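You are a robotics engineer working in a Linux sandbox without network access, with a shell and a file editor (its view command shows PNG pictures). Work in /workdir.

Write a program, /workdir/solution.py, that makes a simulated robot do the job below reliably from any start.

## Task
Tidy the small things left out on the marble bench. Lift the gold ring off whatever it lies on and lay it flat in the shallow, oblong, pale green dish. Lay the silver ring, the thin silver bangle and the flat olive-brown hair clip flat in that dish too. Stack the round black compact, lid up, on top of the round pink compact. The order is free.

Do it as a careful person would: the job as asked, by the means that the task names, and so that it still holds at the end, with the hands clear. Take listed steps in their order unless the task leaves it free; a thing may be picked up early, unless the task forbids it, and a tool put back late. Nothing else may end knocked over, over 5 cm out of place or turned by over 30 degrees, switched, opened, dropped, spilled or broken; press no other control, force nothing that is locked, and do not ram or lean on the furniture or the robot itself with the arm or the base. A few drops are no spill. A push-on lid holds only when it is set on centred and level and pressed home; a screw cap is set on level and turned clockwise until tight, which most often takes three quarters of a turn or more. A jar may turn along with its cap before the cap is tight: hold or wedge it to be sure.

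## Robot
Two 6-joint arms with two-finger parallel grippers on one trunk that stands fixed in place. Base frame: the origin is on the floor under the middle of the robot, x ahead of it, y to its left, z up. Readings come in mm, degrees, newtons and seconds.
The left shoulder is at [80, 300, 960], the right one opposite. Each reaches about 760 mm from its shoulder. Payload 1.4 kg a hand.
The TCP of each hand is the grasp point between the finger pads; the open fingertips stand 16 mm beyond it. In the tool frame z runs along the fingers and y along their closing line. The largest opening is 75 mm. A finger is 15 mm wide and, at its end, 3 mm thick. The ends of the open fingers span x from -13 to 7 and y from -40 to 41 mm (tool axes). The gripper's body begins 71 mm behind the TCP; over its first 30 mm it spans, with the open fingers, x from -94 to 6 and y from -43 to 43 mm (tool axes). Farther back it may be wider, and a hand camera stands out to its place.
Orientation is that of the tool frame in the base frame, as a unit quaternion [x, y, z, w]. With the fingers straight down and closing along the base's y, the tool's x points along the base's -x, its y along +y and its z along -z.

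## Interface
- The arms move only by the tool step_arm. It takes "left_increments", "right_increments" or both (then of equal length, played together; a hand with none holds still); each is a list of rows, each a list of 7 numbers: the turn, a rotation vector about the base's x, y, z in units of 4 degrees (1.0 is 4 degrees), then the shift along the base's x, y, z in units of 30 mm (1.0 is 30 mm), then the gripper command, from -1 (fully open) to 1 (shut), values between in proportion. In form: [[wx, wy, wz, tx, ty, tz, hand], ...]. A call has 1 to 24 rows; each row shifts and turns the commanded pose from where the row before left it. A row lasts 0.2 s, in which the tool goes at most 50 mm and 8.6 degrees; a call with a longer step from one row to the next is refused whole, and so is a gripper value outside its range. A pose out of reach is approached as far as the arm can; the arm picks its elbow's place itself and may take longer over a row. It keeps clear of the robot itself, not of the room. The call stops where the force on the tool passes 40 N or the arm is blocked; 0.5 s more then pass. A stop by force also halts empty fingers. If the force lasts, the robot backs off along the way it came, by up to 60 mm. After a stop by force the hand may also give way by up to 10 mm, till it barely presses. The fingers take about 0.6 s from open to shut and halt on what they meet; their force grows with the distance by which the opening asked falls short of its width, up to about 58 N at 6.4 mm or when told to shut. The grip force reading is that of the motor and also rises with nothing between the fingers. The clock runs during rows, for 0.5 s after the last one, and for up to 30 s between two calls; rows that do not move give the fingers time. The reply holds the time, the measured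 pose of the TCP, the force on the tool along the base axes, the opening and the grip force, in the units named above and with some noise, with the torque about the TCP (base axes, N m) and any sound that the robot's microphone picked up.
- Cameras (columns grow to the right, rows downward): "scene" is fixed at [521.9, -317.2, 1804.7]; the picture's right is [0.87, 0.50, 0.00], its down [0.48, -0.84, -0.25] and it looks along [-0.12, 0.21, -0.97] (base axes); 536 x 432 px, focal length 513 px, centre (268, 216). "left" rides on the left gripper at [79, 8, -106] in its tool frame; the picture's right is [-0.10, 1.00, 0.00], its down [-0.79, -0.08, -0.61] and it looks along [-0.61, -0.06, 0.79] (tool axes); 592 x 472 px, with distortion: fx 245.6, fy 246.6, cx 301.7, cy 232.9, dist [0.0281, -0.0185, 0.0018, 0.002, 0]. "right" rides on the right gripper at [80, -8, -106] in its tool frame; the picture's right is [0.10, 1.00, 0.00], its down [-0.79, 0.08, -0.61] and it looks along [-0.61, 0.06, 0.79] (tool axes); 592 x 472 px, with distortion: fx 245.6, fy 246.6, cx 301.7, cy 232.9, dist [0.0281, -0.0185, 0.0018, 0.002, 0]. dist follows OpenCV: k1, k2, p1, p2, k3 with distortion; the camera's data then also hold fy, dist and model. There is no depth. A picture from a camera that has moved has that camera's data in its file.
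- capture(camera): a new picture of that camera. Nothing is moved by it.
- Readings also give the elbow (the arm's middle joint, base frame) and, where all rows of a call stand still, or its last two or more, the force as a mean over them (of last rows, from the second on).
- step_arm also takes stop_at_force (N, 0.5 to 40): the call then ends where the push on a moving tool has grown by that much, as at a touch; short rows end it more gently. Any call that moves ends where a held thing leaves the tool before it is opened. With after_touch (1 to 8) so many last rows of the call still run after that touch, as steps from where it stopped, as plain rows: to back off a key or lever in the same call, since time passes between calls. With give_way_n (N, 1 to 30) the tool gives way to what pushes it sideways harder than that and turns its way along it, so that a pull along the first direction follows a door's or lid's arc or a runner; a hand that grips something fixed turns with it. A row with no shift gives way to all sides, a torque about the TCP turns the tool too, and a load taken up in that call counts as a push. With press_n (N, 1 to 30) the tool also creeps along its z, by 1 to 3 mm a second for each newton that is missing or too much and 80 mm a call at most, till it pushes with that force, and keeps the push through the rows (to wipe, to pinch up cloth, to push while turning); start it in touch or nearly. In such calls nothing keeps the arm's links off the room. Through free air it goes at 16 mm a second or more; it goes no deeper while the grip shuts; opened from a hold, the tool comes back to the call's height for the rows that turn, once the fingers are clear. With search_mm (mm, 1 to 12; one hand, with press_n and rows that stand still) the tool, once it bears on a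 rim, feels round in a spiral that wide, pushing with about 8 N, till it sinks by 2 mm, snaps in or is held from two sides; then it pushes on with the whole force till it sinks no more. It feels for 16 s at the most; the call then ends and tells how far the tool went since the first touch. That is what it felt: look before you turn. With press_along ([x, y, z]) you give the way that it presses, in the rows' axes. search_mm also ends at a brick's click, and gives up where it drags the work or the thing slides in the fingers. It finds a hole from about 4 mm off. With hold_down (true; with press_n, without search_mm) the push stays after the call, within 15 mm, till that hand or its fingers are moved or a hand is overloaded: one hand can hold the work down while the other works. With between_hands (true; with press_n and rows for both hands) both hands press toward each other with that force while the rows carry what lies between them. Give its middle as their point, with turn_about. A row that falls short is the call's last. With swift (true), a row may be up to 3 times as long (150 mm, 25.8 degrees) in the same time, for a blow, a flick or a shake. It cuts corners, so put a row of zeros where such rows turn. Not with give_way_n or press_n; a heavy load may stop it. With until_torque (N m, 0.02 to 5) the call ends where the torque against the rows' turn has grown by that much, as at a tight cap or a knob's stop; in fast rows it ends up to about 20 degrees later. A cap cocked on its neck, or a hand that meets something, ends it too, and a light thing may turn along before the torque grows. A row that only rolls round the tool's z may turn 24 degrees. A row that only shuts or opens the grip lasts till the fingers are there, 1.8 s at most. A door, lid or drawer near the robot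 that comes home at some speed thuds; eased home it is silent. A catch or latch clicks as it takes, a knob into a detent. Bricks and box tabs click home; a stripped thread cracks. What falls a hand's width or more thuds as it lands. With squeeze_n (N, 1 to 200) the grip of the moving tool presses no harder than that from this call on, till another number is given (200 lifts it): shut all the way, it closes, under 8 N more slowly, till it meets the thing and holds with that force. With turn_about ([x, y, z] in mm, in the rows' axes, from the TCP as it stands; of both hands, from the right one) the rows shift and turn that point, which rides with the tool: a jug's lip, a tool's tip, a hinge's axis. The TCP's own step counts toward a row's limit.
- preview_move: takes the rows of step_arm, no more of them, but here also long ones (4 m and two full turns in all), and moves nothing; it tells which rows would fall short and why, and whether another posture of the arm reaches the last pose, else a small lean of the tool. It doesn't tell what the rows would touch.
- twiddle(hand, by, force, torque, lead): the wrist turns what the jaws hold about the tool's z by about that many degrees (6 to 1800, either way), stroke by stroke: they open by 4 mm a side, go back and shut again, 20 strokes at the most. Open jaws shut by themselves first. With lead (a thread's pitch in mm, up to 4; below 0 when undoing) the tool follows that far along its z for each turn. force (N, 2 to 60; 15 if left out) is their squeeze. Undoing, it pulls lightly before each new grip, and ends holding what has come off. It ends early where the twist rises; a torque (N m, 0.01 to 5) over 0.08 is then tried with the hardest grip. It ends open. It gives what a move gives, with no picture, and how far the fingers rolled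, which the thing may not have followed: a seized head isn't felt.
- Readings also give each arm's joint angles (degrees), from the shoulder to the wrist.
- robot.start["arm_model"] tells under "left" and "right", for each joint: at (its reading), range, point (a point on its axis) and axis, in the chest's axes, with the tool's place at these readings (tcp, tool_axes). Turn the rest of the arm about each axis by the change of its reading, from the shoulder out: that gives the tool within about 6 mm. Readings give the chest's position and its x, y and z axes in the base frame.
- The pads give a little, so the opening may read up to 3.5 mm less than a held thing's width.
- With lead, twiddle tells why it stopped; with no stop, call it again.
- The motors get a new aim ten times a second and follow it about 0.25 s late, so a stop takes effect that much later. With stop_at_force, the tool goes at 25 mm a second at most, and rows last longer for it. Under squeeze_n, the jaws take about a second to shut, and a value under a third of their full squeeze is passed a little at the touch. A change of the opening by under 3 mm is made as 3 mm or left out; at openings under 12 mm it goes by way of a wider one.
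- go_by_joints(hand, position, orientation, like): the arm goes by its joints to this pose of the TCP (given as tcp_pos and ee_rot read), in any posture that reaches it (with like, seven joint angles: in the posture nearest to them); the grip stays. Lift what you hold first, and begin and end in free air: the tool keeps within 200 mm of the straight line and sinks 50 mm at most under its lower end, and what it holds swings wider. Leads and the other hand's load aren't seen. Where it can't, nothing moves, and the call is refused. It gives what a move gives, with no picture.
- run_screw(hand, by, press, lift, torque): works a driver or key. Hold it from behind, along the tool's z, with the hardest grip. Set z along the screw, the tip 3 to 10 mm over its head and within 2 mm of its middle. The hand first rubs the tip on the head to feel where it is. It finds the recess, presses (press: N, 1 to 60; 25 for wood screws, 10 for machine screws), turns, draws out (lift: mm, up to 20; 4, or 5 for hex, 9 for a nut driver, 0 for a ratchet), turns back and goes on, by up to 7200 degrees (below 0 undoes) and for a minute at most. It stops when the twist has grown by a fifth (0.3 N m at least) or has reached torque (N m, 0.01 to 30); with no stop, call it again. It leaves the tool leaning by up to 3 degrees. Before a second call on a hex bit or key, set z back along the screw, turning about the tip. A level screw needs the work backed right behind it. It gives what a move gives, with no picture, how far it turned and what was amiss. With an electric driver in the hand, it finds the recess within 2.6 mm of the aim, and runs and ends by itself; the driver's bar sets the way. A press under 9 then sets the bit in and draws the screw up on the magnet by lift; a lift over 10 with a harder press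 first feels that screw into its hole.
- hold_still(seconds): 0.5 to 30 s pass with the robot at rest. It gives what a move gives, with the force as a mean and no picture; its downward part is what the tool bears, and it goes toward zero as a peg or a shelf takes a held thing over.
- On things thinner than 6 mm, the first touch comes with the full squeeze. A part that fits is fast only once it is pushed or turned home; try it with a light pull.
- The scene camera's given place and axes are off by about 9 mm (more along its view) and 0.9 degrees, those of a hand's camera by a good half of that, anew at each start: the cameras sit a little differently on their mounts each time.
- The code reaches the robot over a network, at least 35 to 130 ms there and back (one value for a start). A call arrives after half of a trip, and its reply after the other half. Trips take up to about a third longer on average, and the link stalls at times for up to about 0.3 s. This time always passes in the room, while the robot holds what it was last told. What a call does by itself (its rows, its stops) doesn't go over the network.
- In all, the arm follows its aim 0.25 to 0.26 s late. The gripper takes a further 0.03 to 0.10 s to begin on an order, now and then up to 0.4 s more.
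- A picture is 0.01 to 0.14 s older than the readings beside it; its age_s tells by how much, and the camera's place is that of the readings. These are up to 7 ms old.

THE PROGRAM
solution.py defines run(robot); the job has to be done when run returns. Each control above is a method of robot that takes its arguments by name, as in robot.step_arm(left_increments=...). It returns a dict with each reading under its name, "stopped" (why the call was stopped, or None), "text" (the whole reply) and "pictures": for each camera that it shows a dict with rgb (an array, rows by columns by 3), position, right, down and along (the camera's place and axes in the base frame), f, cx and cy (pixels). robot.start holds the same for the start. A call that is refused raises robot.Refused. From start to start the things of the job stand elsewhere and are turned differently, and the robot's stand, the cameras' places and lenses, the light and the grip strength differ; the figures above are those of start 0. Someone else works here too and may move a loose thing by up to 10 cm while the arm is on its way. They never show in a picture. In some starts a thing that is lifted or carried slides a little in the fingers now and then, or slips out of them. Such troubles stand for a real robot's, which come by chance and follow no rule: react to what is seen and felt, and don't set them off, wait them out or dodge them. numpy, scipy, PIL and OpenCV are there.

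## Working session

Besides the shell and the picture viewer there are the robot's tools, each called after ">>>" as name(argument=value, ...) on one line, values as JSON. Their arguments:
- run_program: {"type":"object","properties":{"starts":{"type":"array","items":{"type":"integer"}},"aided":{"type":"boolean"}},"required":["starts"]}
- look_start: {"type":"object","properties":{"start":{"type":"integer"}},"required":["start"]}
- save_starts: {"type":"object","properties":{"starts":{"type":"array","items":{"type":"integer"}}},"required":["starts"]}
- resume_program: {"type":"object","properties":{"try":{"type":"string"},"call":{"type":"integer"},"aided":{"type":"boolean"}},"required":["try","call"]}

Start 0 reads:
t: 0.0
left_tcp_pos: [305.3, 297.6, 1030.2]
left_ee_rot: [0.005, 1.0, -0.003, -0.001]
left_force: [0.2, -0.3, 0.5]
left_torque: [0.03, 0.02, 0.03]
left_gripper_width: 74.9
left_gripper_force: 0.1
left_joint angles: [0.3, 4.8, 0.0, 88.2, 87.2, 89.6, -0.3]
left_elbow: [102.0, 300.0, 1223.2]
right_tcp_pos: [285.6, -173.0, 1031.0]
right_ee_rot: [-0.003, 1.0, -0.003, 0.0]
right_force: [0.7, -0.5, 0.4]
right_torque: [0.04, 0.0, 0.02]
right_gripper_width: 74.9
right_gripper_force: 0.1
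right_joint angles: [25.4, 6.7, 0.0, 85.8, 87.5, 90.3, 25.1]
right_elbow: [106.0, -278.1, 1222.0]
chest position: [-0.1, -0.2, 959.9]
chest axes: [[1.0, -0.0002, 0.0], [0.0002, 1.0, 0.0], [0.0, 0.0, 1.0]]
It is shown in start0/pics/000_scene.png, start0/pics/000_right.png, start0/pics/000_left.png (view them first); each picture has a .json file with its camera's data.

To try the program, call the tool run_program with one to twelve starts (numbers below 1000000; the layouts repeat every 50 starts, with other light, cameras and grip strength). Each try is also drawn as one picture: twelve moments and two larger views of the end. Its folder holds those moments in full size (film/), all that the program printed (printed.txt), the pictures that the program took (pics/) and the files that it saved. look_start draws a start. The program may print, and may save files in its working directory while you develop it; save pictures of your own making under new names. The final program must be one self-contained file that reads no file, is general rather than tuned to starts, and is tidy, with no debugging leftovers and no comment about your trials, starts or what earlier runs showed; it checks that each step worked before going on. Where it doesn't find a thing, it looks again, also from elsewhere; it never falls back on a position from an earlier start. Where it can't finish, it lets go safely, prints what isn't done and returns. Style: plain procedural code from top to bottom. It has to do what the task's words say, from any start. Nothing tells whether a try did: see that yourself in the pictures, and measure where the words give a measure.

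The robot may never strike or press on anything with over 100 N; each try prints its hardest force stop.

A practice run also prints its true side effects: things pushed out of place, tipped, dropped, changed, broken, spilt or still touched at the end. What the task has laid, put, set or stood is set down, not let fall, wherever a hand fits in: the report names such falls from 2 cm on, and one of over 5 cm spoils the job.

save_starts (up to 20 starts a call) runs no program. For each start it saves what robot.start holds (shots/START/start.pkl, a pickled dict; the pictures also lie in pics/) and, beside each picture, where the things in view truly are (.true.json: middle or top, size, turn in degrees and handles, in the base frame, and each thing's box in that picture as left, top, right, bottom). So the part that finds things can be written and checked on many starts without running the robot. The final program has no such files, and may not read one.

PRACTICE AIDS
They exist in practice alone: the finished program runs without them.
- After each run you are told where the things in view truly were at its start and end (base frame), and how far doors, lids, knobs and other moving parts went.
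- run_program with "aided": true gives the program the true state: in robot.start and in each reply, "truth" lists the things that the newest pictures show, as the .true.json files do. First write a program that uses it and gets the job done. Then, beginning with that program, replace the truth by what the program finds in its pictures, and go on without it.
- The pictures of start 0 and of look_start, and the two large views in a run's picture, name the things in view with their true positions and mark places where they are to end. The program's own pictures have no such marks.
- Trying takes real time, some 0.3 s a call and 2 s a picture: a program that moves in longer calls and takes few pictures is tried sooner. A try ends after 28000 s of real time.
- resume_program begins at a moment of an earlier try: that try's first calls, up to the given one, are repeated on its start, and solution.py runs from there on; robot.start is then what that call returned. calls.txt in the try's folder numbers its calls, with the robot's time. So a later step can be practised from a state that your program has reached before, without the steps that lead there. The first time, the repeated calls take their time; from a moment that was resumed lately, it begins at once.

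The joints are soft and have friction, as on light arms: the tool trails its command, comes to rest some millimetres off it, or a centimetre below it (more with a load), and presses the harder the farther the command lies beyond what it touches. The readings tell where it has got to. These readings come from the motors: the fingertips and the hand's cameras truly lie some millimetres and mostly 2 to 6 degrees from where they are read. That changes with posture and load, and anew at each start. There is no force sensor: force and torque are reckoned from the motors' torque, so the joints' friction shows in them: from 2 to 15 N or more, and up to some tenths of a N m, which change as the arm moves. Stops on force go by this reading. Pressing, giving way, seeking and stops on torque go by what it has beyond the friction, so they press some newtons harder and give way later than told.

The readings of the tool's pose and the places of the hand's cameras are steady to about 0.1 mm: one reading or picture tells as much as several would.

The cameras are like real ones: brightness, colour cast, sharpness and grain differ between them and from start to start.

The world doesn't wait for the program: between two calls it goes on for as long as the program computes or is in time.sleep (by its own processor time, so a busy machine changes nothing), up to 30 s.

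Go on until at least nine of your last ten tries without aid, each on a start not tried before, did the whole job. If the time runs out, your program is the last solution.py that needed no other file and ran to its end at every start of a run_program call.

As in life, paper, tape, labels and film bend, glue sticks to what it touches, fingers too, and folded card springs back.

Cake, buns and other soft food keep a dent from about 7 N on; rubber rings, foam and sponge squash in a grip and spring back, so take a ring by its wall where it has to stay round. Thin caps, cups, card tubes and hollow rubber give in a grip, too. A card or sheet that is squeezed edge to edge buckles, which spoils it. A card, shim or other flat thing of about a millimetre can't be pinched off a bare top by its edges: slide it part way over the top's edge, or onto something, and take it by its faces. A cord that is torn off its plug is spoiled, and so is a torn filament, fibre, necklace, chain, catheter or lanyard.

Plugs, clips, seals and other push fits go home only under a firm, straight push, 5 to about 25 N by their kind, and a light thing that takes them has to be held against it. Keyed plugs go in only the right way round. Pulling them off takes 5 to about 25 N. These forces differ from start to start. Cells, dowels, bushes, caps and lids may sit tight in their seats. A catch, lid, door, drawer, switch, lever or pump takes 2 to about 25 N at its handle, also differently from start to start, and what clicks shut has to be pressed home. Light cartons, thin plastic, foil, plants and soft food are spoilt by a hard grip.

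```bash
cd /workdir; ls -laR . | head -50; cat start0/pics/*.json; nproc; free -g; python3 -c "import cv2, scipy, numpy; print(cv2.__version__, scipy.__version__, numpy.__version__)"; python3 --version
```

```text
.:
total 16
drwxr-xr-x  4 agent agent 4096 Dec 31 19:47 .
drwxr-xr-x 22 root  root  4096 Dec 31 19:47 ..
drwxr-xr-x  2 agent agent 4096 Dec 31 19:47 pics
drwxr-xr-x  3 agent agent 4096 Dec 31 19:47 start0

./pics:
total 8
drwxr-xr-x 2 agent agent 4096 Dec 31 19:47 .
drwxr-xr-x 4 agent agent 4096 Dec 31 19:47 ..

./start0:
total 12
drwxr-xr-x 3 agent agent 4096 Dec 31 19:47 .
drwxr-xr-x 4 agent agent 4096 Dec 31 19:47 ..
drwxr-xr-x 2 agent agent 4096 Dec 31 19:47 pics

./start0/pics:
total 1120
drwxr-xr-x 2 agent agent   4096 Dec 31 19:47 .
drwxr-xr-x 3 agent agent   4096 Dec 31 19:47 ..
-rw-r--r-- 1 agent agent    275 Jan  1  1970 000_left.json
-rw-r--r-- 1 agent agent 374350 Jan  1  1970 000_left.png
-rw-r--r-- 1 agent agent    275 Jan  1  1970 000_right.json
-rw-r--r-- 1 agent agent 376229 Jan  1  1970 000_right.png
-rw-r--r-- 1 agent agent    196 Jan  1  1970 000_scene.json
-rw-r--r-- 1 agent agent 369519 Jan  1  1970 000_scene.png
{"position": [225.2, 307.6, 1136.7], "right": [0.1102, 0.9939, -0.0085], "down": [0.7869, -0.0821, 0.6117], "along": [0.6071, -0.0741, -0.7911], "f": 245.6, "cx": 301.7, "cy": 232.9, "fy": 246.6, "dist": [0.0281, -0.0185, 0.0018, 0.002, 0], "model": "radial", "age_s": 0.119}{"position": [206.3, -181.4, 1137.7], "right": [-0.1007, 0.9949, -0.0067], "down": [0.7861, 0.0837, 0.6123], "along": [0.6098, 0.0564, -0.7906], "f": 245.6, "cx": 301.7, "cy": 232.9, "fy": 246.6, "dist": [0.0281, -0.0185, 0.0018, 0.002, 0], "model": "radial", "age_s": 0.111}{"position": [521.9, -317.2, 1804.7], "right": [0.8665, 0.4992, 0.0], "down": [0.4838,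 -0.8397, -0.2468], "along": [-0.1232, 0.2139, -0.9691], "f": 513.3, "cx": 268.0, "cy": 216.0, "age_s": 0.113}2
               total        used        free      shared  buff/cache   available
Mem:               3           0           3           0           0           3
Swap:              0           0           0
4.12.0 1.16.1 2.3.5
Python 3.13.15
```

View /workdir/start0/pics/000_scene.png

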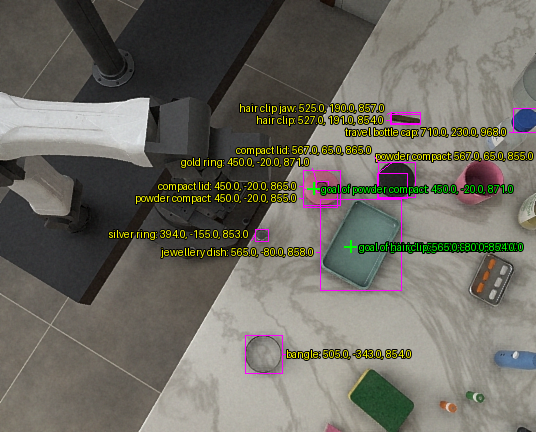

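View /workdir/start0/pics/000_right.png

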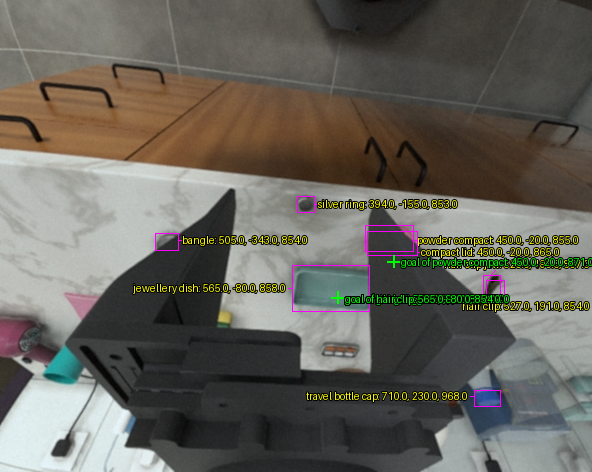

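View /workdir/start0/pics/000_left.png

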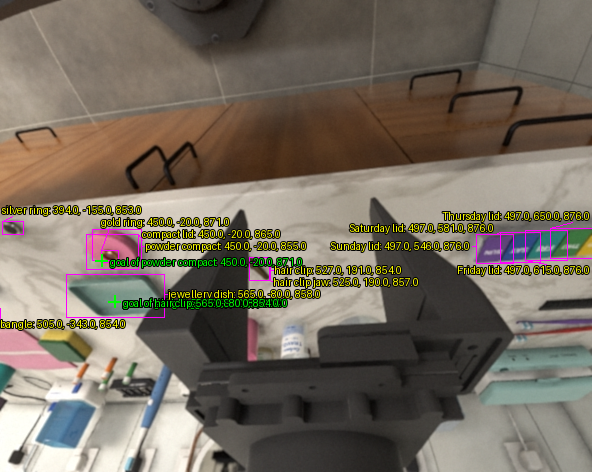

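>>> save_starts(starts=[0,1,2,3,4,5,6,7,8,9,10,11,12,13,14,15,16,17,18,19])

```text
shots/0: start.pkl, pics/000_scene.true.json, pics/000_right.true.json, pics/000_left.true.json
shots/1: start.pkl, pics/000_scene.true.json, pics/000_right.true.json, pics/000_left.true.json
shots/2: start.pkl, pics/000_scene.true.json, pics/000_right.true.json, pics/000_left.true.json
shots/3: start.pkl, pics/000_scene.true.json, pics/000_right.true.json, pics/000_left.true.json
shots/4: start.pkl, pics/000_scene.true.json, pics/000_right.true.json, pics/000_left.true.json
shots/5: start.pkl, pics/000_scene.true.json, pics/000_right.true.json, pics/000_left.true.json
shots/6: start.pkl, pics/000_scene.true.json, pics/000_right.true.json, pics/000_left.true.json
shots/7: start.pkl, pics/000_scene.true.json, pics/000_right.true.json, pics/000_left.true.json
shots/8: start.pkl, pics/000_scene.true.json, pics/000_right.true.json, pics/000_left.true.json
shots/9: start.pkl, pics/000_scene.true.json, pics/000_right.true.json, pics/000_left.true.json
shots/10: start.pkl, pics/000_scene.true.json, pics/000_right.true.json, pics/000_left.true.json
shots/11: start.pkl, pics/000_scene.true.json, pics/000_right.true.json, pics/000_left.true.json
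shots/12: start.pkl, pics/000_scene.true.json, pics/000_right.true.json, pics/000_left.true.json
shots/13: start.pkl, pics/000_scene.true.json, pics/000_right.true.json, pics/000_left.true.json
shots/14: start.pkl, pics/000_scene.true.json, pics/000_right.true.json, pics/000_left.true.json
shots/15: start.pkl, pics/000_scene.true.json, pics/000_right.true.json, pics/000_left.true.json
shots/16: start.pkl, pics/000_scene.true.json, pics/000_right.true.json, pics/000_left.true.json
shots/17: start.pkl, pics/000_scene.true.json, pics/000_right.true.json, pics/000_left.true.json
shots/18: start.pkl, pics/000_scene.true.json, pics/000_right.true.json, pics/000_left.true.json
shots/19: start.pkl, pics/000_scene.true.json, pics/000_right.true.json, pics/000_left.true.json
```

```bash
cd /workdir; ls shots/1 shots/1/pics; cat shots/0/pics/000_scene.true.json; echo; python3 -c "
import pickle
s=pickle.load(open('shots/0/start.pkl','rb'))
for k,v in s.items():
    if k=='pictures':
        for c,p in v.items():
            print(c,{a:(b if a!='rgb' else b.shape) for a,b in p.items()})
    else: print(k,repr(v))
"
```

```text
shots/1:
pics
start.pkl

shots/1/pics:
000_left.json
000_left.png
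000_left.true.json
000_right.json
000_right.png
000_right.true.json
000_scene.json
000_scene.png
000_scene.true.json
{"time_s": 0.0, "things": [{"name": "gold ring", "centre": [450.0, -20.0, 871.0], "size": [22.0, 21.0, 6.0], "yaw": -90.0, "tilt": 0, "foot_top_z": [868.0, 874.0], "box": [316, 181, 328, 192]}, {"name": "jewellery dish", "top": [565.0, -80.0, 854.0], "size": [130.0, 80.0], "yaw": -90.0}, {"name": "silver ring", "centre": [394.0, -155.0, 853.0], "size": [23.0, 22.0, 7.0], "yaw": 171.0, "tilt": 0, "foot_top_z": [850.0, 857.0], "box": [255, 229, 268, 241]}, {"name": "bangle", "centre": [505.0, -343.0, 854.0], "size": [66.0, 63.0, 9.0], "yaw": -126.0, "tilt": 0, "foot_top_z": [850.0, 859.0], "box": [245, 335, 282, 373]}, {"name": "hair clip", "centre": [527.0, 191.0, 854.0], "size": [60.0, 13.0, 9.0], "yaw": -160.0, "tilt": 0, "foot_top_z": [850.0, 859.0], "box": [390, 114, 420, 124]}, {"name": "powder compact", "centre": [567.0, 65.0, 855.0], "size": [70.0, 68.0, 11.0], "yaw": -70.0, "tilt": 0, "foot_top_z": [850.0, 861.0], "box": [377, 173, 407, 198]}, {"name": "powder compact", "centre": [450.0, -20.0, 855.0], "size": [70.0, 68.0, 11.0], "yaw": -90.0, "tilt": 0, "foot_top_z": [850.0, 861.0], "box": [303, 189, 337, 207]}, {"name": "compact lid", "centre": [450.0, -20.0, 865.0], "handles": [[415.0, -20.0, 865.0]], "moves": "turns", "axis": [0.0, 1.0, 0.0], "pivot": [485.0, -20.0, 861.0], "now": -0.0, "shut_open": [0.0, 115.0], "box": [303, 170, 340, 205]}, {"name": "hair clip jaw", "centre": [525.0, 190.0, 857.0], "handles": [[503.0, 182.0, 862.0]], "moves": "turns", "axis": [0.34, -0.94, 0.0], "pivot": [514.0, 186.0, 857.0], "now": -0.0, "shut_open": [0.0, 28.0], "box": [391, 112, 420, 123]}, {"name": "jewellery dish", "centre": [565.0, -80.0, 858.0], "size":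 [150.0, 100.0, 16.0], "yaw": -90.0, "tilt": 0, "foot_top_z": [850.0, 866.0], "box": [320, 199, 401, 290]}, {"name": "Sunday lid", "centre": [497.0, 546.0, 876.0], "handles": [[473.0, 546.0, 876.0]], "moves": "turns", "axis": [0.0, 1.0, 0.0], "pivot": [524.0, 546.0, 874.0], "now": -0.0, "shut_open": [0.0, 120.0]}, {"name": "Saturday lid", "centre": [497.0, 581.0, 876.0], "handles": [[473.0, 581.0, 876.0]], "moves": "turns", "axis": [0.0, 1.0, 0.0], "pivot": [524.0, 581.0, 874.0], "now": -0.0, "shut_open": [0.0, 120.0]}, {"name": "compact lid", "centre": [567.0, 65.0, 865.0], "handles": [[534.0, 53.0, 865.0]], "moves": "turns", "axis": [-0.34, 0.94, 0.0], "pivot": [600.0, 77.0, 861.0], "now": -0.0, "shut_open": [0.0, 115.0], "box": [378, 162, 415, 197]}, {"name": "Friday lid", "centre": [497.0, 615.0, 876.0], "handles": [[473.0, 615.0, 876.0]], "moves": "turns", "axis": [0.0, 1.0, 0.0], "pivot": [524.0, 615.0, 874.0], "now": -0.0, "shut_open": [0.0, 120.0]}, {"name": "travel bottle cap", "centre": [710.0, 230.0, 968.0], "size": [38.0, 38.0, 16.0], "yaw": -80.0, "tilt": 0, "foot_top_z": [960.0, 976.0], "box": [513, 108, 536, 132]}, {"name": "Thursday lid", "centre": [497.0, 650.0, 876.0], "handles": [[473.0, 650.0, 876.0]], "moves": "turns", "axis": [0.0, 1.0, 0.0], "pivot": [524.0, 650.0, 874.0], "now": -0.0, "shut_open": [0.0, 120.0]}]}
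stopped None
text 't: 0.0\nleft_tcp_pos: [305.3, 297.6, 1030.2]\nleft_ee_rot: [0.005, 1.0, -0.003, -0.001]\nleft_force: [0.2, -0.3, 0.5]\nleft_torque: [0.03, 0.02, 0.03]\nleft_gripper_width: 74.9\nleft_gripper_force: 0.1\nleft_joint angles: [0.3, 4.8, 0.0, 88.2, 87.2, 89.6, -0.3]\nleft_elbow: [102.0, 300.0, 1223.2]\nright_tcp_pos: [285.6, -173.0, 1031.0]\nright_ee_rot: [-0.003, 1.0, -0.003, 0.0]\nright_force: [0.7, -0.5, 0.4]\nright_torque: [0.04, 0.0, 0.02]\nright_gripper_width: 74.9\nright_gripper_force: 0.1\nright_joint angles: [25.4, 6.7, 0.0, 85.8, 87.5, 90.3, 25.1]\nright_elbow: [106.0, -278.1, 1222.0]\nchest position: [-0.1, -0.2, 959.9]\nchest axes: [[1.0, -0.0002, 0.0], [0.0002, 1.0, 0.0], [0.0, 0.0, 1.0]]'
t 0.0
left_tcp_pos [305.3, 297.6, 1030.2]
left_ee_rot [0.005, 1.0, -0.003, -0.001]
left_force [0.2, -0.3, 0.5]
left_torque [0.03, 0.02, 0.03]
left_gripper_width 74.9
left_gripper_force 0.1
left_joint angles [0.3, 4.8, 0.0, 88.2, 87.2, 89.6, -0.3]
left_elbow [102.0, 300.0, 1223.2]
right_tcp_pos [285.6, -173.0, 1031.0]
right_ee_rot [-0.003, 1.0, -0.003, 0.0]
right_force [0.7, -0.5, 0.4]
right_torque [0.04, 0.0, 0.02]
right_gripper_width 74.9
right_gripper_force 0.1
right_joint angles [25.4, 6.7, 0.0, 85.8, 87.5, 90.3, 25.1]
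right_elbow [106.0, -278.1, 1222.0]
chest position [-0.1, -0.2, 959.9]
chest axes [[1.0, -0.0002, 0.0], [0.0002, 1.0, 0.0], [0.0, 0.0, 1.0]]
scene {'position': array([ 521.9, -317.2, 1804.7]), 'right': array([0.8665, 0.4992, 0.    ]), 'down': array([ 0.4838, -0.8397, -0.2468]), 'along': array([-0.1232,  0.2139, -0.9691]), 'f': 513.3, 'cx': 268.0, 'cy': 216.0, 'age_s': 0.113, 'rgb': (432, 536, 3)}
right {'position': array([ 206.3, -181.4, 1137.7]), 'right': array([-0.1007,  0.9949, -0.0067]), 'down': array([0.7861, 0.0837, 0.6123]), 'along': array([ 0.6098,  0.0564, -0.7906]), 'f': 245.6, 'cx': 301.7, 'cy': 232.9, 'fy': 246.6, 'dist': array([ 0.0281, -0.0185,  0.0018,  0.002 ,  0.    ]), 'model': 'radial', 'age_s': 0.111, 'rgb': (472, 592, 3)}
left {'position': array([ 225.2,  307.6, 1136.7]), 'right': array([ 0.1102,  0.9939, -0.0085]), 'down': array([ 0.7869, -0.0821,  0.6117]), 'along': array([ 0.6071, -0.0741, -0.7911]), 'f': 245.6, 'cx': 301.7, 'cy': 232.9, 'fy': 246.6, 'dist': array([ 0.0281, -0.0185,  0.0018,  0.002 ,  0.    ]), 'model': 'radial', 'age_s': 0.119, 'rgb': (472, 592, 3)}
arm_model {'left': {'at': [0.34, 4.76, 0.0, 88.18, 87.17, 89.6, -0.29], 'range': [[-148.0, 173.0], [-88.0, 118.0], [0.0, 0.0], [2.0, 175.0], [-88.0, 88.0], [2.0, 178.0], [-118.0, 118.0]], 'point': [[60.0, 300.0, -40.9], [80.0, 299.9, 0.0], [80.0, 299.9, 0.0], [101.9, 299.7, 263.1], [349.6, 298.2, 310.4], [389.0, 298.0, 236.4], [349.4, 298.0, 201.1]], 'axis': [[0.0, 0.0, -1.0], [0.006, 1.0, 0.0], [0.0, 0.0, 0.0], [0.006, 1.0, 0.0], [0.006, 1.0, 0.0], [1.0, -0.006, -0.0019], [0.0019, 0.0069, 1.0]], 'slides': [False, False, False, False, False, False, False], 'tcp': [305.2, 297.6, 70.2], 'tool_axes': [[-0.9999, 0.011, 0.0019], [0.011, 0.9999, -0.007], [-0.0019, -0.0069, -1.0]]}, 'right':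 {'at': [25.4, 6.74, 0.0, 85.82, 87.54, 90.3, 25.1], 'range': [[-148.0, 173.0], [-88.0, 118.0], [0.0, 0.0], [2.0, 175.0], [-88.0, 88.0], [2.0, 178.0], [-118.0, 118.0]], 'point': [[60.0, -300.0, -40.9], [78.1, -291.4, 0.0], [78.1, -291.4, 0.0], [106.0, -278.1, 262.2], [329.5, -172.0, 311.2], [365.1, -155.1, 237.1], [329.5, -172.2, 201.9]], 'axis': [[0.0, 0.0, 1.0], [-0.429, 0.9033, 0.0], [0.0, 0.0, 0.0], [-0.429, 0.9033, 0.0], [-0.429, 0.9033, 0.0], [-0.9033, -0.429, 0.0016], [0.0008, -0.0054, -1.0]], 'slides': [False, False, False, False, False, False, False], 'tcp': [285.6, -173.2, 70.9], 'tool_axes': [[-1.0, -0.0053, -0.0008], [-0.0053, 1.0, -0.0054], [0.0008, -0.0054, -1.0]]}}
```

```bash
cd /workdir; mkdir -p dev v; cat > dev/mont.py <<'E'
import pickle,sys,cv2,numpy as np
def mont(ims,cols,scale=1):
    h=max(i.shape[0] for i in ims); w=max(i.shape[1] for i in ims)
    rows=(len(ims)+cols-1)//cols
    M=np.zeros((rows*h,cols*w,3),np.uint8)
    for k,i in enumerate(ims):
        M[(k//cols)*h:(k//cols)*h+i.shape[0],(k%cols)*w:(k%cols)*w+i.shape[1]]=i
    if scale!=1: M=cv2.resize(M,None,fx=scale,fy=scale,interpolation=cv2.INTER_CUBIC)
    return M
if __name__=='__main__':
    cam=sys.argv[1]; out=sys.argv[2]
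    ims=[]
    for n in sys.argv[3:]:
        s=pickle.load(open(f'shots/{n}/start.pkl','rb'))
        im=s['pictures'][cam]['rgb'][:,:,::-1].copy()
        cv2.putText(im,n,(5,20),0,0.7,(0,255,255),2)
        ims.append(im)
    cv2.imwrite(out,mont(ims,3))
E
python3 dev/mont.py scene v/a.png 0 1 2 3 4 5 6 7 8;python3 dev/mont.py scene v/b.png 9 10 11 12 13 14 15 16 17
```

```text
(no output)
```

View /workdir/v/a.png

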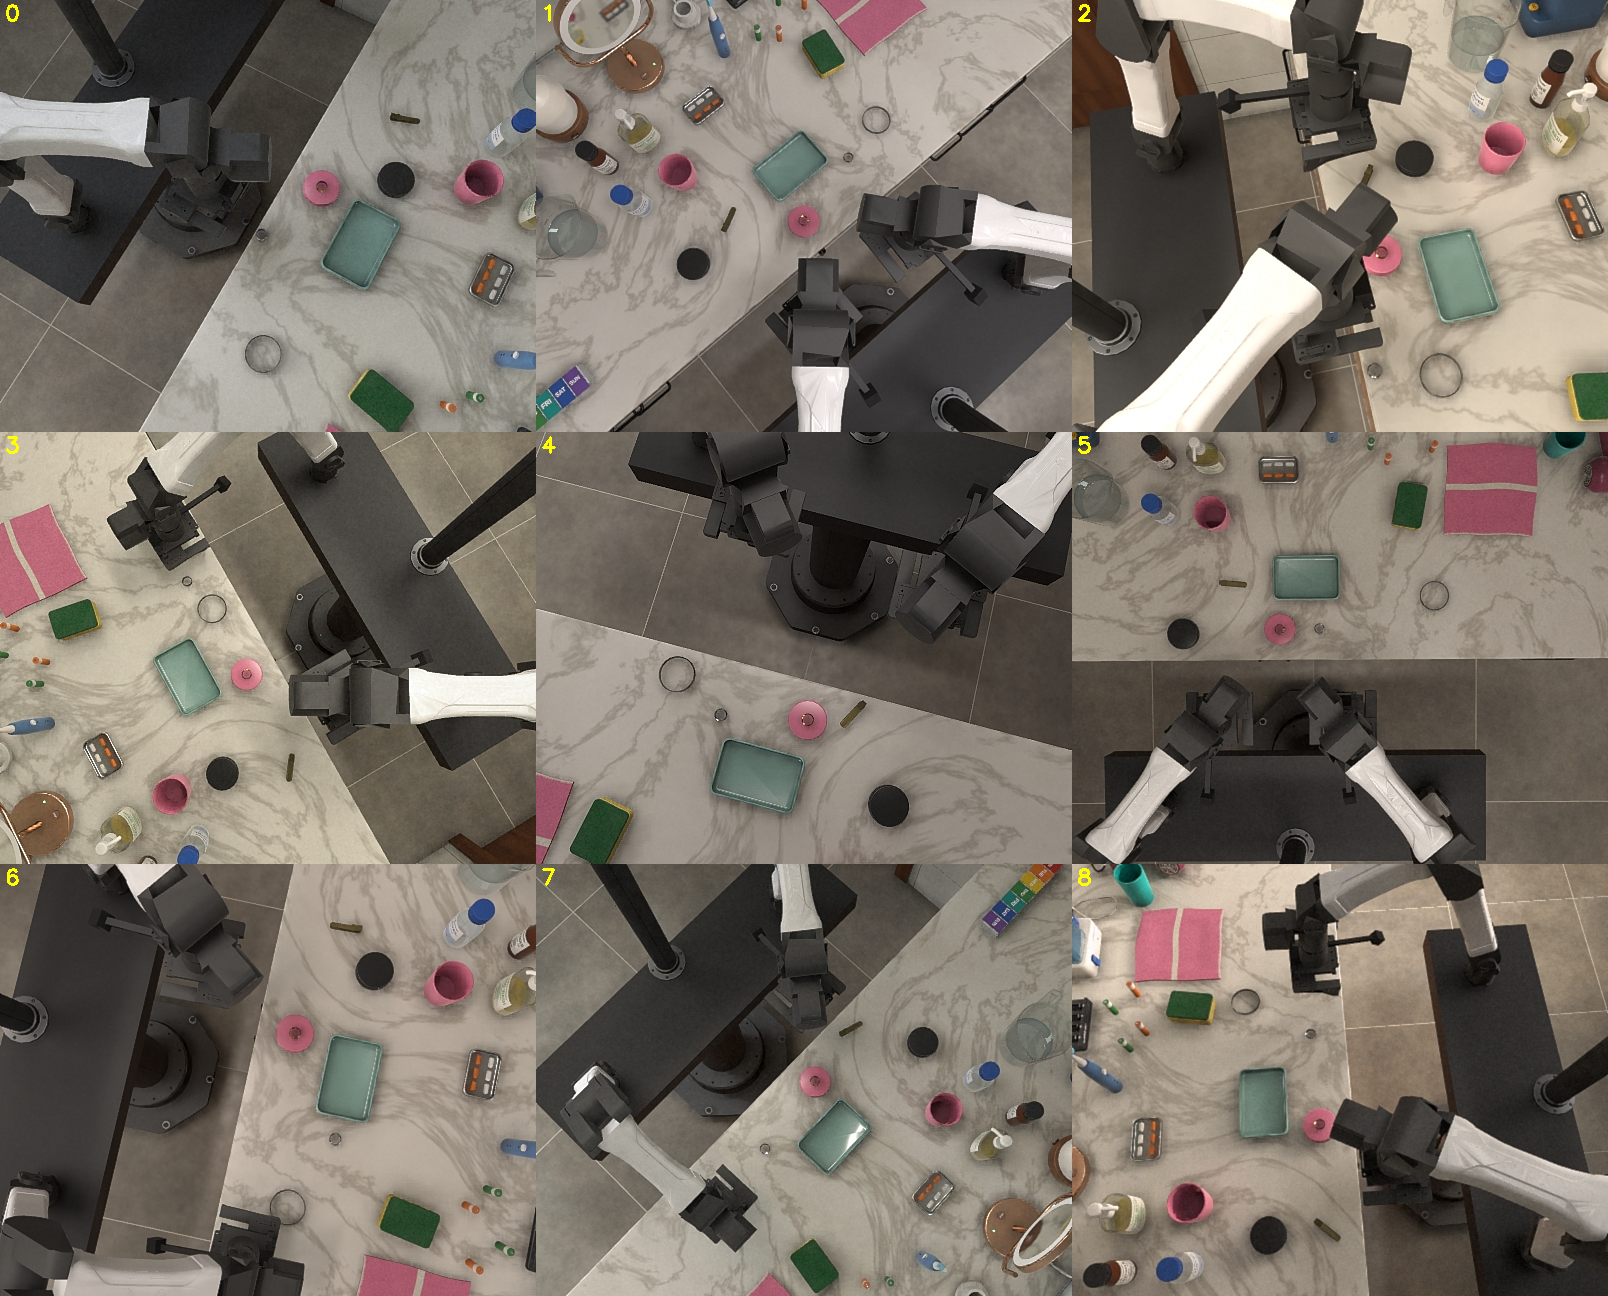

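View /workdir/v/b.png

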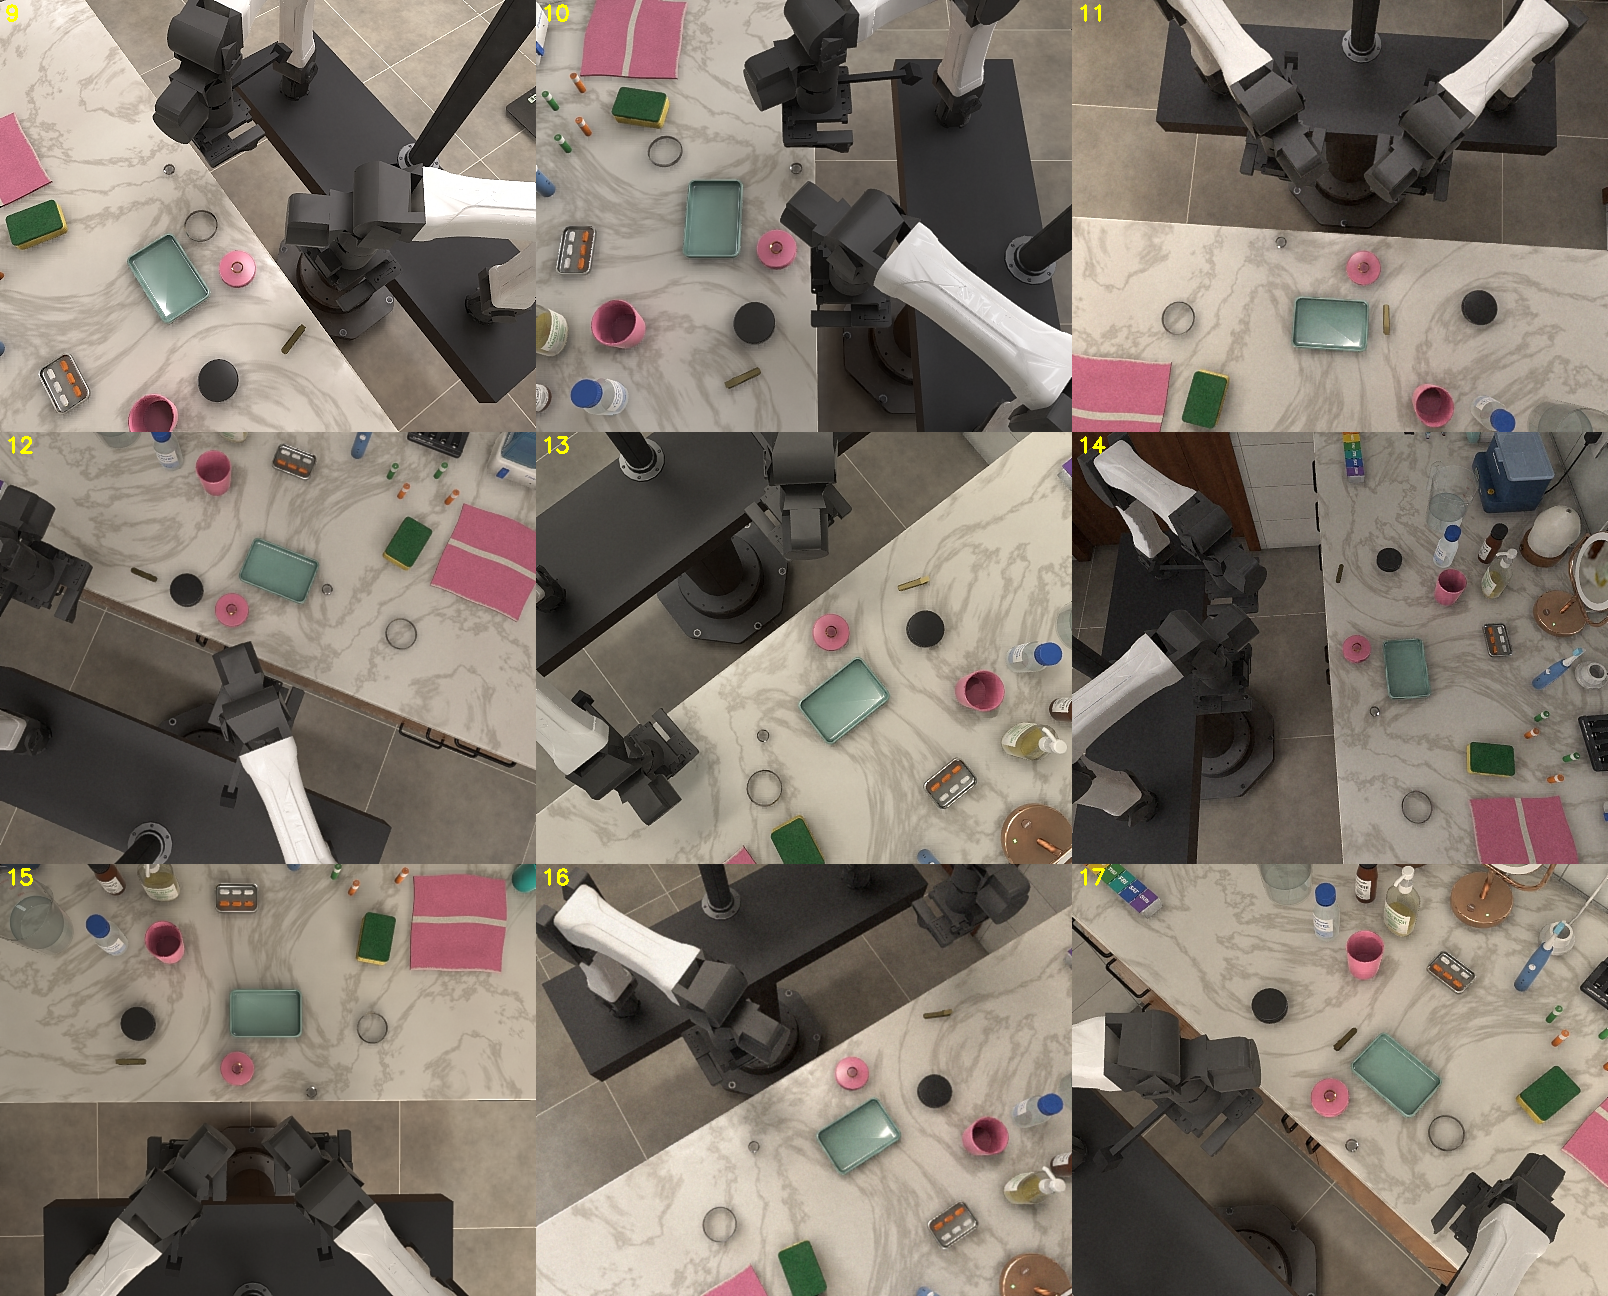

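```bash
cd /workdir; cat > dev/tr.py <<'E'
import json,pickle,sys
import numpy as np
def truth(n):
    T={}
    for c in ('scene','left','right'):
        for t in json.load(open(f'shots/{n}/pics/000_{c}.true.json'))['things']:
            if 'centre' in t and 'size' in t:
                T[(t['name'],tuple(t['centre']))]=t
    out={}
    comp=[]
    for (nm,c),t in T.items():
        if nm=='powder compact': comp.append(t)
        else: out[nm]=t
    g=out.get('gold ring') or out.get('jewellery dish')
    comp.sort(key=lambda t:np.hypot(*(np.array(t['centre'][:2])-np.array(out['jewellery dish']['centre'][:2])-[-115,60])))
    if comp: out['pink']=comp[0]
    if len(comp)>1: out['black']=comp[1]
    return out
if __name__=='__main__':
  for n in sys.argv[1:]:
    o=truth(n); s=pickle.load(open(f'shots/{n}/start.pkl','rb'))
    print(n,s['left_tcp_pos'],s['right_tcp_pos'],s['chest position'],s['pictures']['scene']['position'],s['pictures']['scene']['f'],s['pictures']['left']['f'])
    print('   ',' | '.join(f"{k[:6]} {[int(x) for x in o[k]['centre']]} {int(o[k]['yaw'])}" for k in ('gold ring','pink','black','jewellery dish','silver ring','bangle','hair clip') if k in o))
    print('   ',' | '.join(f"{[int(x) for x in o[k]['size']]}" for k in ('gold ring','pink','black','jewellery dish','silver ring','bangle','hair clip') if k in o))
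E
python3 dev/tr.py $(seq 0 19)
```

```text
0 [305.3, 297.6, 1030.2] [285.6, -173.0, 1031.0] [-0.1, -0.2, 959.9] [ 521.9 -317.2 1804.7] 513.3 245.6
    gold r [450, -20, 871] -90 | pink [450, -20, 855] -90 | black [567, 65, 855] -70 | jewell [565, -80, 858] -90 | silver [394, -155, 853] 171 | bangle [505, -343, 854] -126 | hair c [527, 191, 854] -160
    [22, 21, 6] | [70, 68, 11] | [70, 68, 11] | [150, 100, 16] | [23, 22, 7] | [66, 63, 9] | [60, 13, 9]
1 [255.0, 99.9, 1030.3] [251.7, -106.2, 1031.3] [0.0, 0.1, 959.9] [ 333.7   84.2 1818.7] 444.8 245.6
    gold r [450, -20, 871] -90 | pink [450, -20, 855] -90 | black [533, 221, 855] -145 | jewell [565, -80, 858] -90 | silver [497, -194, 853] -50 | bangle [522, -302, 854] -133 | hair c [561, 102, 854] 117
    [22, 21, 6] | [70, 68, 11] | [70, 68, 11] | [150, 100, 16] | [23, 22, 7] | [66, 63, 9] | [60, 13, 9]
2 [299.5, 156.8, 1030.5] [253.7, -102.0, 1030.6] [-0.1, 0.0, 960.0] [ 273.4 -283.5 1709.2] 536.7 245.6
    gold r [400, 30, 871] -90 | pink [400, 30, 855] -90 | black [504, 200, 855] 32 | jewell [515, -30, 858] -90 | silver [346, -151, 853] 40 | bangle [444, -179, 854] 110 | hair c [406, 177, 854] 55
    [22, 21, 6] | [70, 68, 11] | [70, 68, 11] | [150, 100, 16] | [23, 22, 7] | [66, 63, 9] | [60, 13, 9]
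3 [293.9, 153.1, 1029.8] [397.5, -299.8, 884.6] [-0.0, 0.0, 959.9] [ 434.5   76.1 1773.4] 417.8 245.6
    pink [450, 30, 855] -90 | black [599, 190, 855] -119 | jewell [565, -30, 858] -90 | silver [465, -221, 853] -159 | bangle [446, -138, 854] -149 | hair c [466, 253, 854] -127
    [70, 68, 11] | [70, 68, 11] | [150, 100, 16] | [23, 22, 7] | [66, 63, 9] | [60, 13, 9]Traceback (most recent call last):
  File "/workdir/dev/tr.py", line 21, in <module>
    o=truth(n); s=pickle.load(open(f'shots/{n}/start.pkl','rb'))
  File "/workdir/dev/tr.py", line 15, in truth
    comp.sort(key=lambda t:np.hypot(*(np.array(t['centre'][:2])-np.array(out['jewellery dish']['centre'][:2])-[-115,60])))
    ~~~~~~~~~^^^^^^^^^^^^^^^^^^^^^^^^^^^^^^^^^^^^^^^^^^^^^^^^^^^^^^^^^^^^^^^^^^^^^^^^^^^^^^^^^^^^^^^^^^^^^^^^^^^^^^^^^^^^^
  File "/workdir/dev/tr.py", line 15, in <lambda>
    comp.sort(key=lambda t:np.hypot(*(np.array(t['centre'][:2])-np.array(out['jewellery dish']['centre'][:2])-[-115,60])))
                                                                         ~~~^^^^^^^^^^^^^^^^^^
KeyError: 'jewellery dish'
```

```bash
cd /workdir; cat shots/4/pics/000_scene.true.json; echo; cat shots/4/pics/000_left.true.json; echo; cat shots/3/pics/000_scene.true.json
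```

```text
{"time_s": 0.0, "things": [{"name": "gold ring", "centre": [550.0, 30.0, 871.0], "size": [22.0, 21.0, 6.0], "yaw": -90.0, "tilt": 0, "foot_top_z": [868.0, 874.0], "box": [266, 281, 278, 294]}, {"name": "jewellery dish", "top": [665.0, -30.0, 854.0], "size": [130.0, 80.0], "yaw": -90.0}, {"name": "silver ring", "centre": [581.0, -123.0, 853.0], "size": [23.0, 22.0, 7.0], "yaw": 44.0, "tilt": 0, "foot_top_z": [850.0, 857.0], "box": [178, 276, 191, 289]}, {"name": "bangle", "centre": [531.0, -220.0, 854.0], "size": [66.0, 63.0, 9.0], "yaw": 86.0, "tilt": 0, "foot_top_z": [850.0, 859.0], "box": [123, 224, 160, 260]}, {"name": "hair clip", "centre": [519.0, 107.0, 854.0], "size": [60.0, 13.0, 9.0], "yaw": 151.0, "tilt": 0, "foot_top_z": [850.0, 859.0], "box": [304, 269, 330, 296]}, {"name": "powder compact", "centre": [657.0, 204.0, 855.0], "size": [70.0, 68.0, 11.0], "yaw": 128.0, "tilt": 0, "foot_top_z": [850.0, 861.0], "box": [332, 352, 357, 386]}, {"name": "powder compact", "centre": [550.0, 30.0, 855.0], "size": [70.0, 68.0, 11.0], "yaw": -90.0, "tilt": 0, "foot_top_z": [850.0, 861.0]}, {"name": "hair clip jaw", "centre": [517.0, 108.0, 857.0], "handles": [[496.0, 120.0, 862.0]], "moves": "turns", "axis": [-0.49, -0.87, 0.0], "pivot": [507.0, 114.0, 857.0], "now": -0.0, "shut_open": [0.0, 28.0], "box": [305, 268, 331, 295]}, {"name": "compact lid", "centre": [550.0, 30.0, 865.0], "handles": [[515.0, 30.0, 865.0]], "moves": "turns", "axis": [0.0, 1.0, 0.0], "pivot": [585.0, 30.0, 861.0], "now": -0.0, "shut_open": [0.0, 115.0], "box": [252, 268, 291, 308]}, {"name": "compact lid", "centre": [657.0, 204.0, 865.0], "handles": [[685.0, 225.0, 865.0]], "moves": "turns", "axis": [0.61, -0.79, 0.0], "pivot": [629.0, 183.0, 861.0], "now": -0.0, "shut_open": [0.0, 115.0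], "box": [333, 353, 373, 395]}]}
{"time_s": 0.0, "things": [{"name": "gold ring", "centre": [550.0, 30.0, 871.0], "size": [22.0, 21.0, 6.0], "yaw": -90.0, "tilt": 0, "foot_top_z": [868.0, 874.0], "box": [226, 300, 240, 310]}, {"name": "jewellery dish", "top": [665.0, -30.0, 854.0], "size": [130.0, 80.0], "yaw": -90.0}, {"name": "silver ring", "centre": [581.0, -123.0, 853.0], "size": [23.0, 22.0, 7.0], "yaw": 44.0, "tilt": 0, "foot_top_z": [850.0, 857.0]}, {"name": "bangle", "centre": [531.0, -220.0, 854.0], "size": [66.0, 63.0, 9.0], "yaw": 86.0, "tilt": 0, "foot_top_z": [850.0, 859.0], "box": [67, 286, 112, 313]}, {"name": "hair clip", "centre": [519.0, 107.0, 854.0], "size": [60.0, 13.0, 9.0], "yaw": 151.0, "tilt": 0, "foot_top_z": [850.0, 859.0], "box": [268, 268, 286, 292]}, {"name": "powder compact", "centre": [657.0, 204.0, 855.0], "size": [70.0, 68.0, 11.0], "yaw": 128.0, "tilt": 0, "foot_top_z": [850.0, 861.0], "box": [318, 315, 355, 330]}, {"name": "powder compact", "centre": [550.0, 30.0, 855.0], "size": [70.0, 68.0, 11.0], "yaw": -90.0, "tilt": 0, "foot_top_z": [850.0, 861.0], "box": [223, 281, 255, 302]}, {"name": "hair clip jaw", "centre": [517.0, 108.0, 857.0], "handles": [[496.0, 120.0, 862.0]], "moves": "turns", "axis": [-0.49, -0.87, 0.0], "pivot": [507.0, 114.0, 857.0], "now": -0.0, "shut_open": [0.0, 28.0], "box": [269, 272, 286, 293]}, {"name": "compact lid", "centre": [550.0, 30.0, 865.0], "handles": [[515.0, 30.0, 865.0]], "moves": "turns", "axis": [0.0, 1.0, 0.0], "pivot": [585.0, 30.0, 861.0], "now": -0.0, "shut_open": [0.0, 115.0], "box": [222, 287, 254, 316]}, {"name": "compact lid", "centre": [657.0, 204.0, 865.0], "handles": [[685.0, 225.0, 865.0]], "moves": "turns", "axis": [0.61, -0.79, 0.0], "pivot": [629.0, 183.0, 861.0], "now": -0.0, "shut_open":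 [0.0, 115.0], "box": [319, 321, 356, 340]}]}
{"time_s": 0.0, "things": [{"name": "jewellery dish", "top": [565.0, -30.0, 854.0], "size": [130.0, 80.0], "yaw": -90.0}, {"name": "silver ring", "centre": [465.0, -221.0, 853.0], "size": [23.0, 22.0, 7.0], "yaw": -159.0, "tilt": 0, "foot_top_z": [850.0, 857.0], "box": [182, 144, 192, 155]}, {"name": "bangle", "centre": [446.0, -138.0, 854.0], "size": [66.0, 63.0, 9.0], "yaw": -149.0, "tilt": 0, "foot_top_z": [850.0, 859.0], "box": [197, 162, 227, 191]}, {"name": "hair clip", "centre": [466.0, 253.0, 854.0], "size": [60.0, 13.0, 9.0], "yaw": -127.0, "tilt": 0, "foot_top_z": [850.0, 859.0], "box": [286, 321, 295, 349]}, {"name": "powder compact", "centre": [599.0, 190.0, 855.0], "size": [70.0, 68.0, 11.0], "yaw": -119.0, "tilt": 0, "foot_top_z": [850.0, 861.0]}, {"name": "powder compact", "centre": [450.0, 30.0, 855.0], "size": [70.0, 68.0, 11.0], "yaw": -90.0, "tilt": 0, "foot_top_z": [850.0, 861.0]}, {"name": "compact lid", "centre": [450.0, 30.0, 865.0], "handles": [[415.0, 30.0, 865.0]], "moves": "turns", "axis": [0.0, 1.0, 0.0], "pivot": [485.0, 30.0, 861.0], "now": -0.0, "shut_open": [0.0, 115.0], "box": [231, 227, 263, 258]}, {"name": "hair clip jaw", "centre": [464.0, 251.0, 857.0], "handles": [[450.0, 232.0, 862.0]], "moves": "turns", "axis": [0.8, -0.6, 0.0], "pivot": [458.0, 242.0, 857.0], "now": -0.0, "shut_open": [0.0, 28.0], "box": [287, 322, 295, 350]}, {"name": "jewellery dish", "centre": [565.0, -30.0, 858.0], "size": [150.0, 100.0, 16.0], "yaw": -90.0, "tilt": 0, "foot_top_z": [850.0, 866.0], "box": [153, 206, 222, 284]}, {"name": "sponge", "centre": [720.0, -260.0, 866.0], "corners": [[769.0, -238.0, 853.0], [681.0, -223.0, 853.0], [671.0, -282.0, 867.0], [759.0, -297.0, 879.0]], "top_z": 882.0, "box": [48,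 167, 102, 209]}, {"name": "compact lid", "centre": [599.0, 190.0, 865.0], "handles": [[568.0, 207.0, 865.0]], "moves": "turns", "axis": [0.49, 0.87, 0.0], "pivot": [630.0, 173.0, 861.0], "now": -0.0, "shut_open": [0.0, 115.0], "box": [206, 325, 239, 359]}, {"name": "face cloth", "centre": [757.0, -442.0, 853.0], "corners": [[857.0, -345.0, 853.0], [658.0, -338.0, 853.0], [652.0, -536.0, 853.0], [851.0, -542.0, 853.0]], "top_z": 854.0, "own_corners": [[658.0, -338.0, 853.0], [652.0, -536.0, 853.0], [851.0, -542.0, 853.0], [857.0, -345.0, 853.0]], "lies_open": 1.0, "box": [0, 71, 87, 186]}, {"name": "dental drawer", "centre": [567.0, -615.0, 697.0], "handles": [[374.0, -615.0, 730.0]], "moves": "slides", "axis": [-1.0, 0.0, 0.0], "now": 0.0, "shut_open": [0.0, 336.0]}, {"name": "rechargeable battery", "centre": [822.0, -212.0, 875.0], "size": [14.0, 13.0, 50.0], "yaw": 50.0, "tilt": 0, "foot_top_z": [850.0, 900.0], "box": [32, 225, 50, 233]}, {"name": "mixing cup", "centre": [700.0, 170.0, 885.0], "size": [72.0, 68.0, 70.0], "yaw": -90.0, "tilt": 0, "foot_top_z": [850.0, 920.0], "box": [152, 342, 192, 383]}, {"name": "travel bottle cap", "centre": [710.0, 280.0, 968.0], "size": [38.0, 38.0, 16.0], "yaw": -80.0, "tilt": 0, "foot_top_z": [960.0, 976.0], "box": [177, 414, 199, 432]}]}
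```

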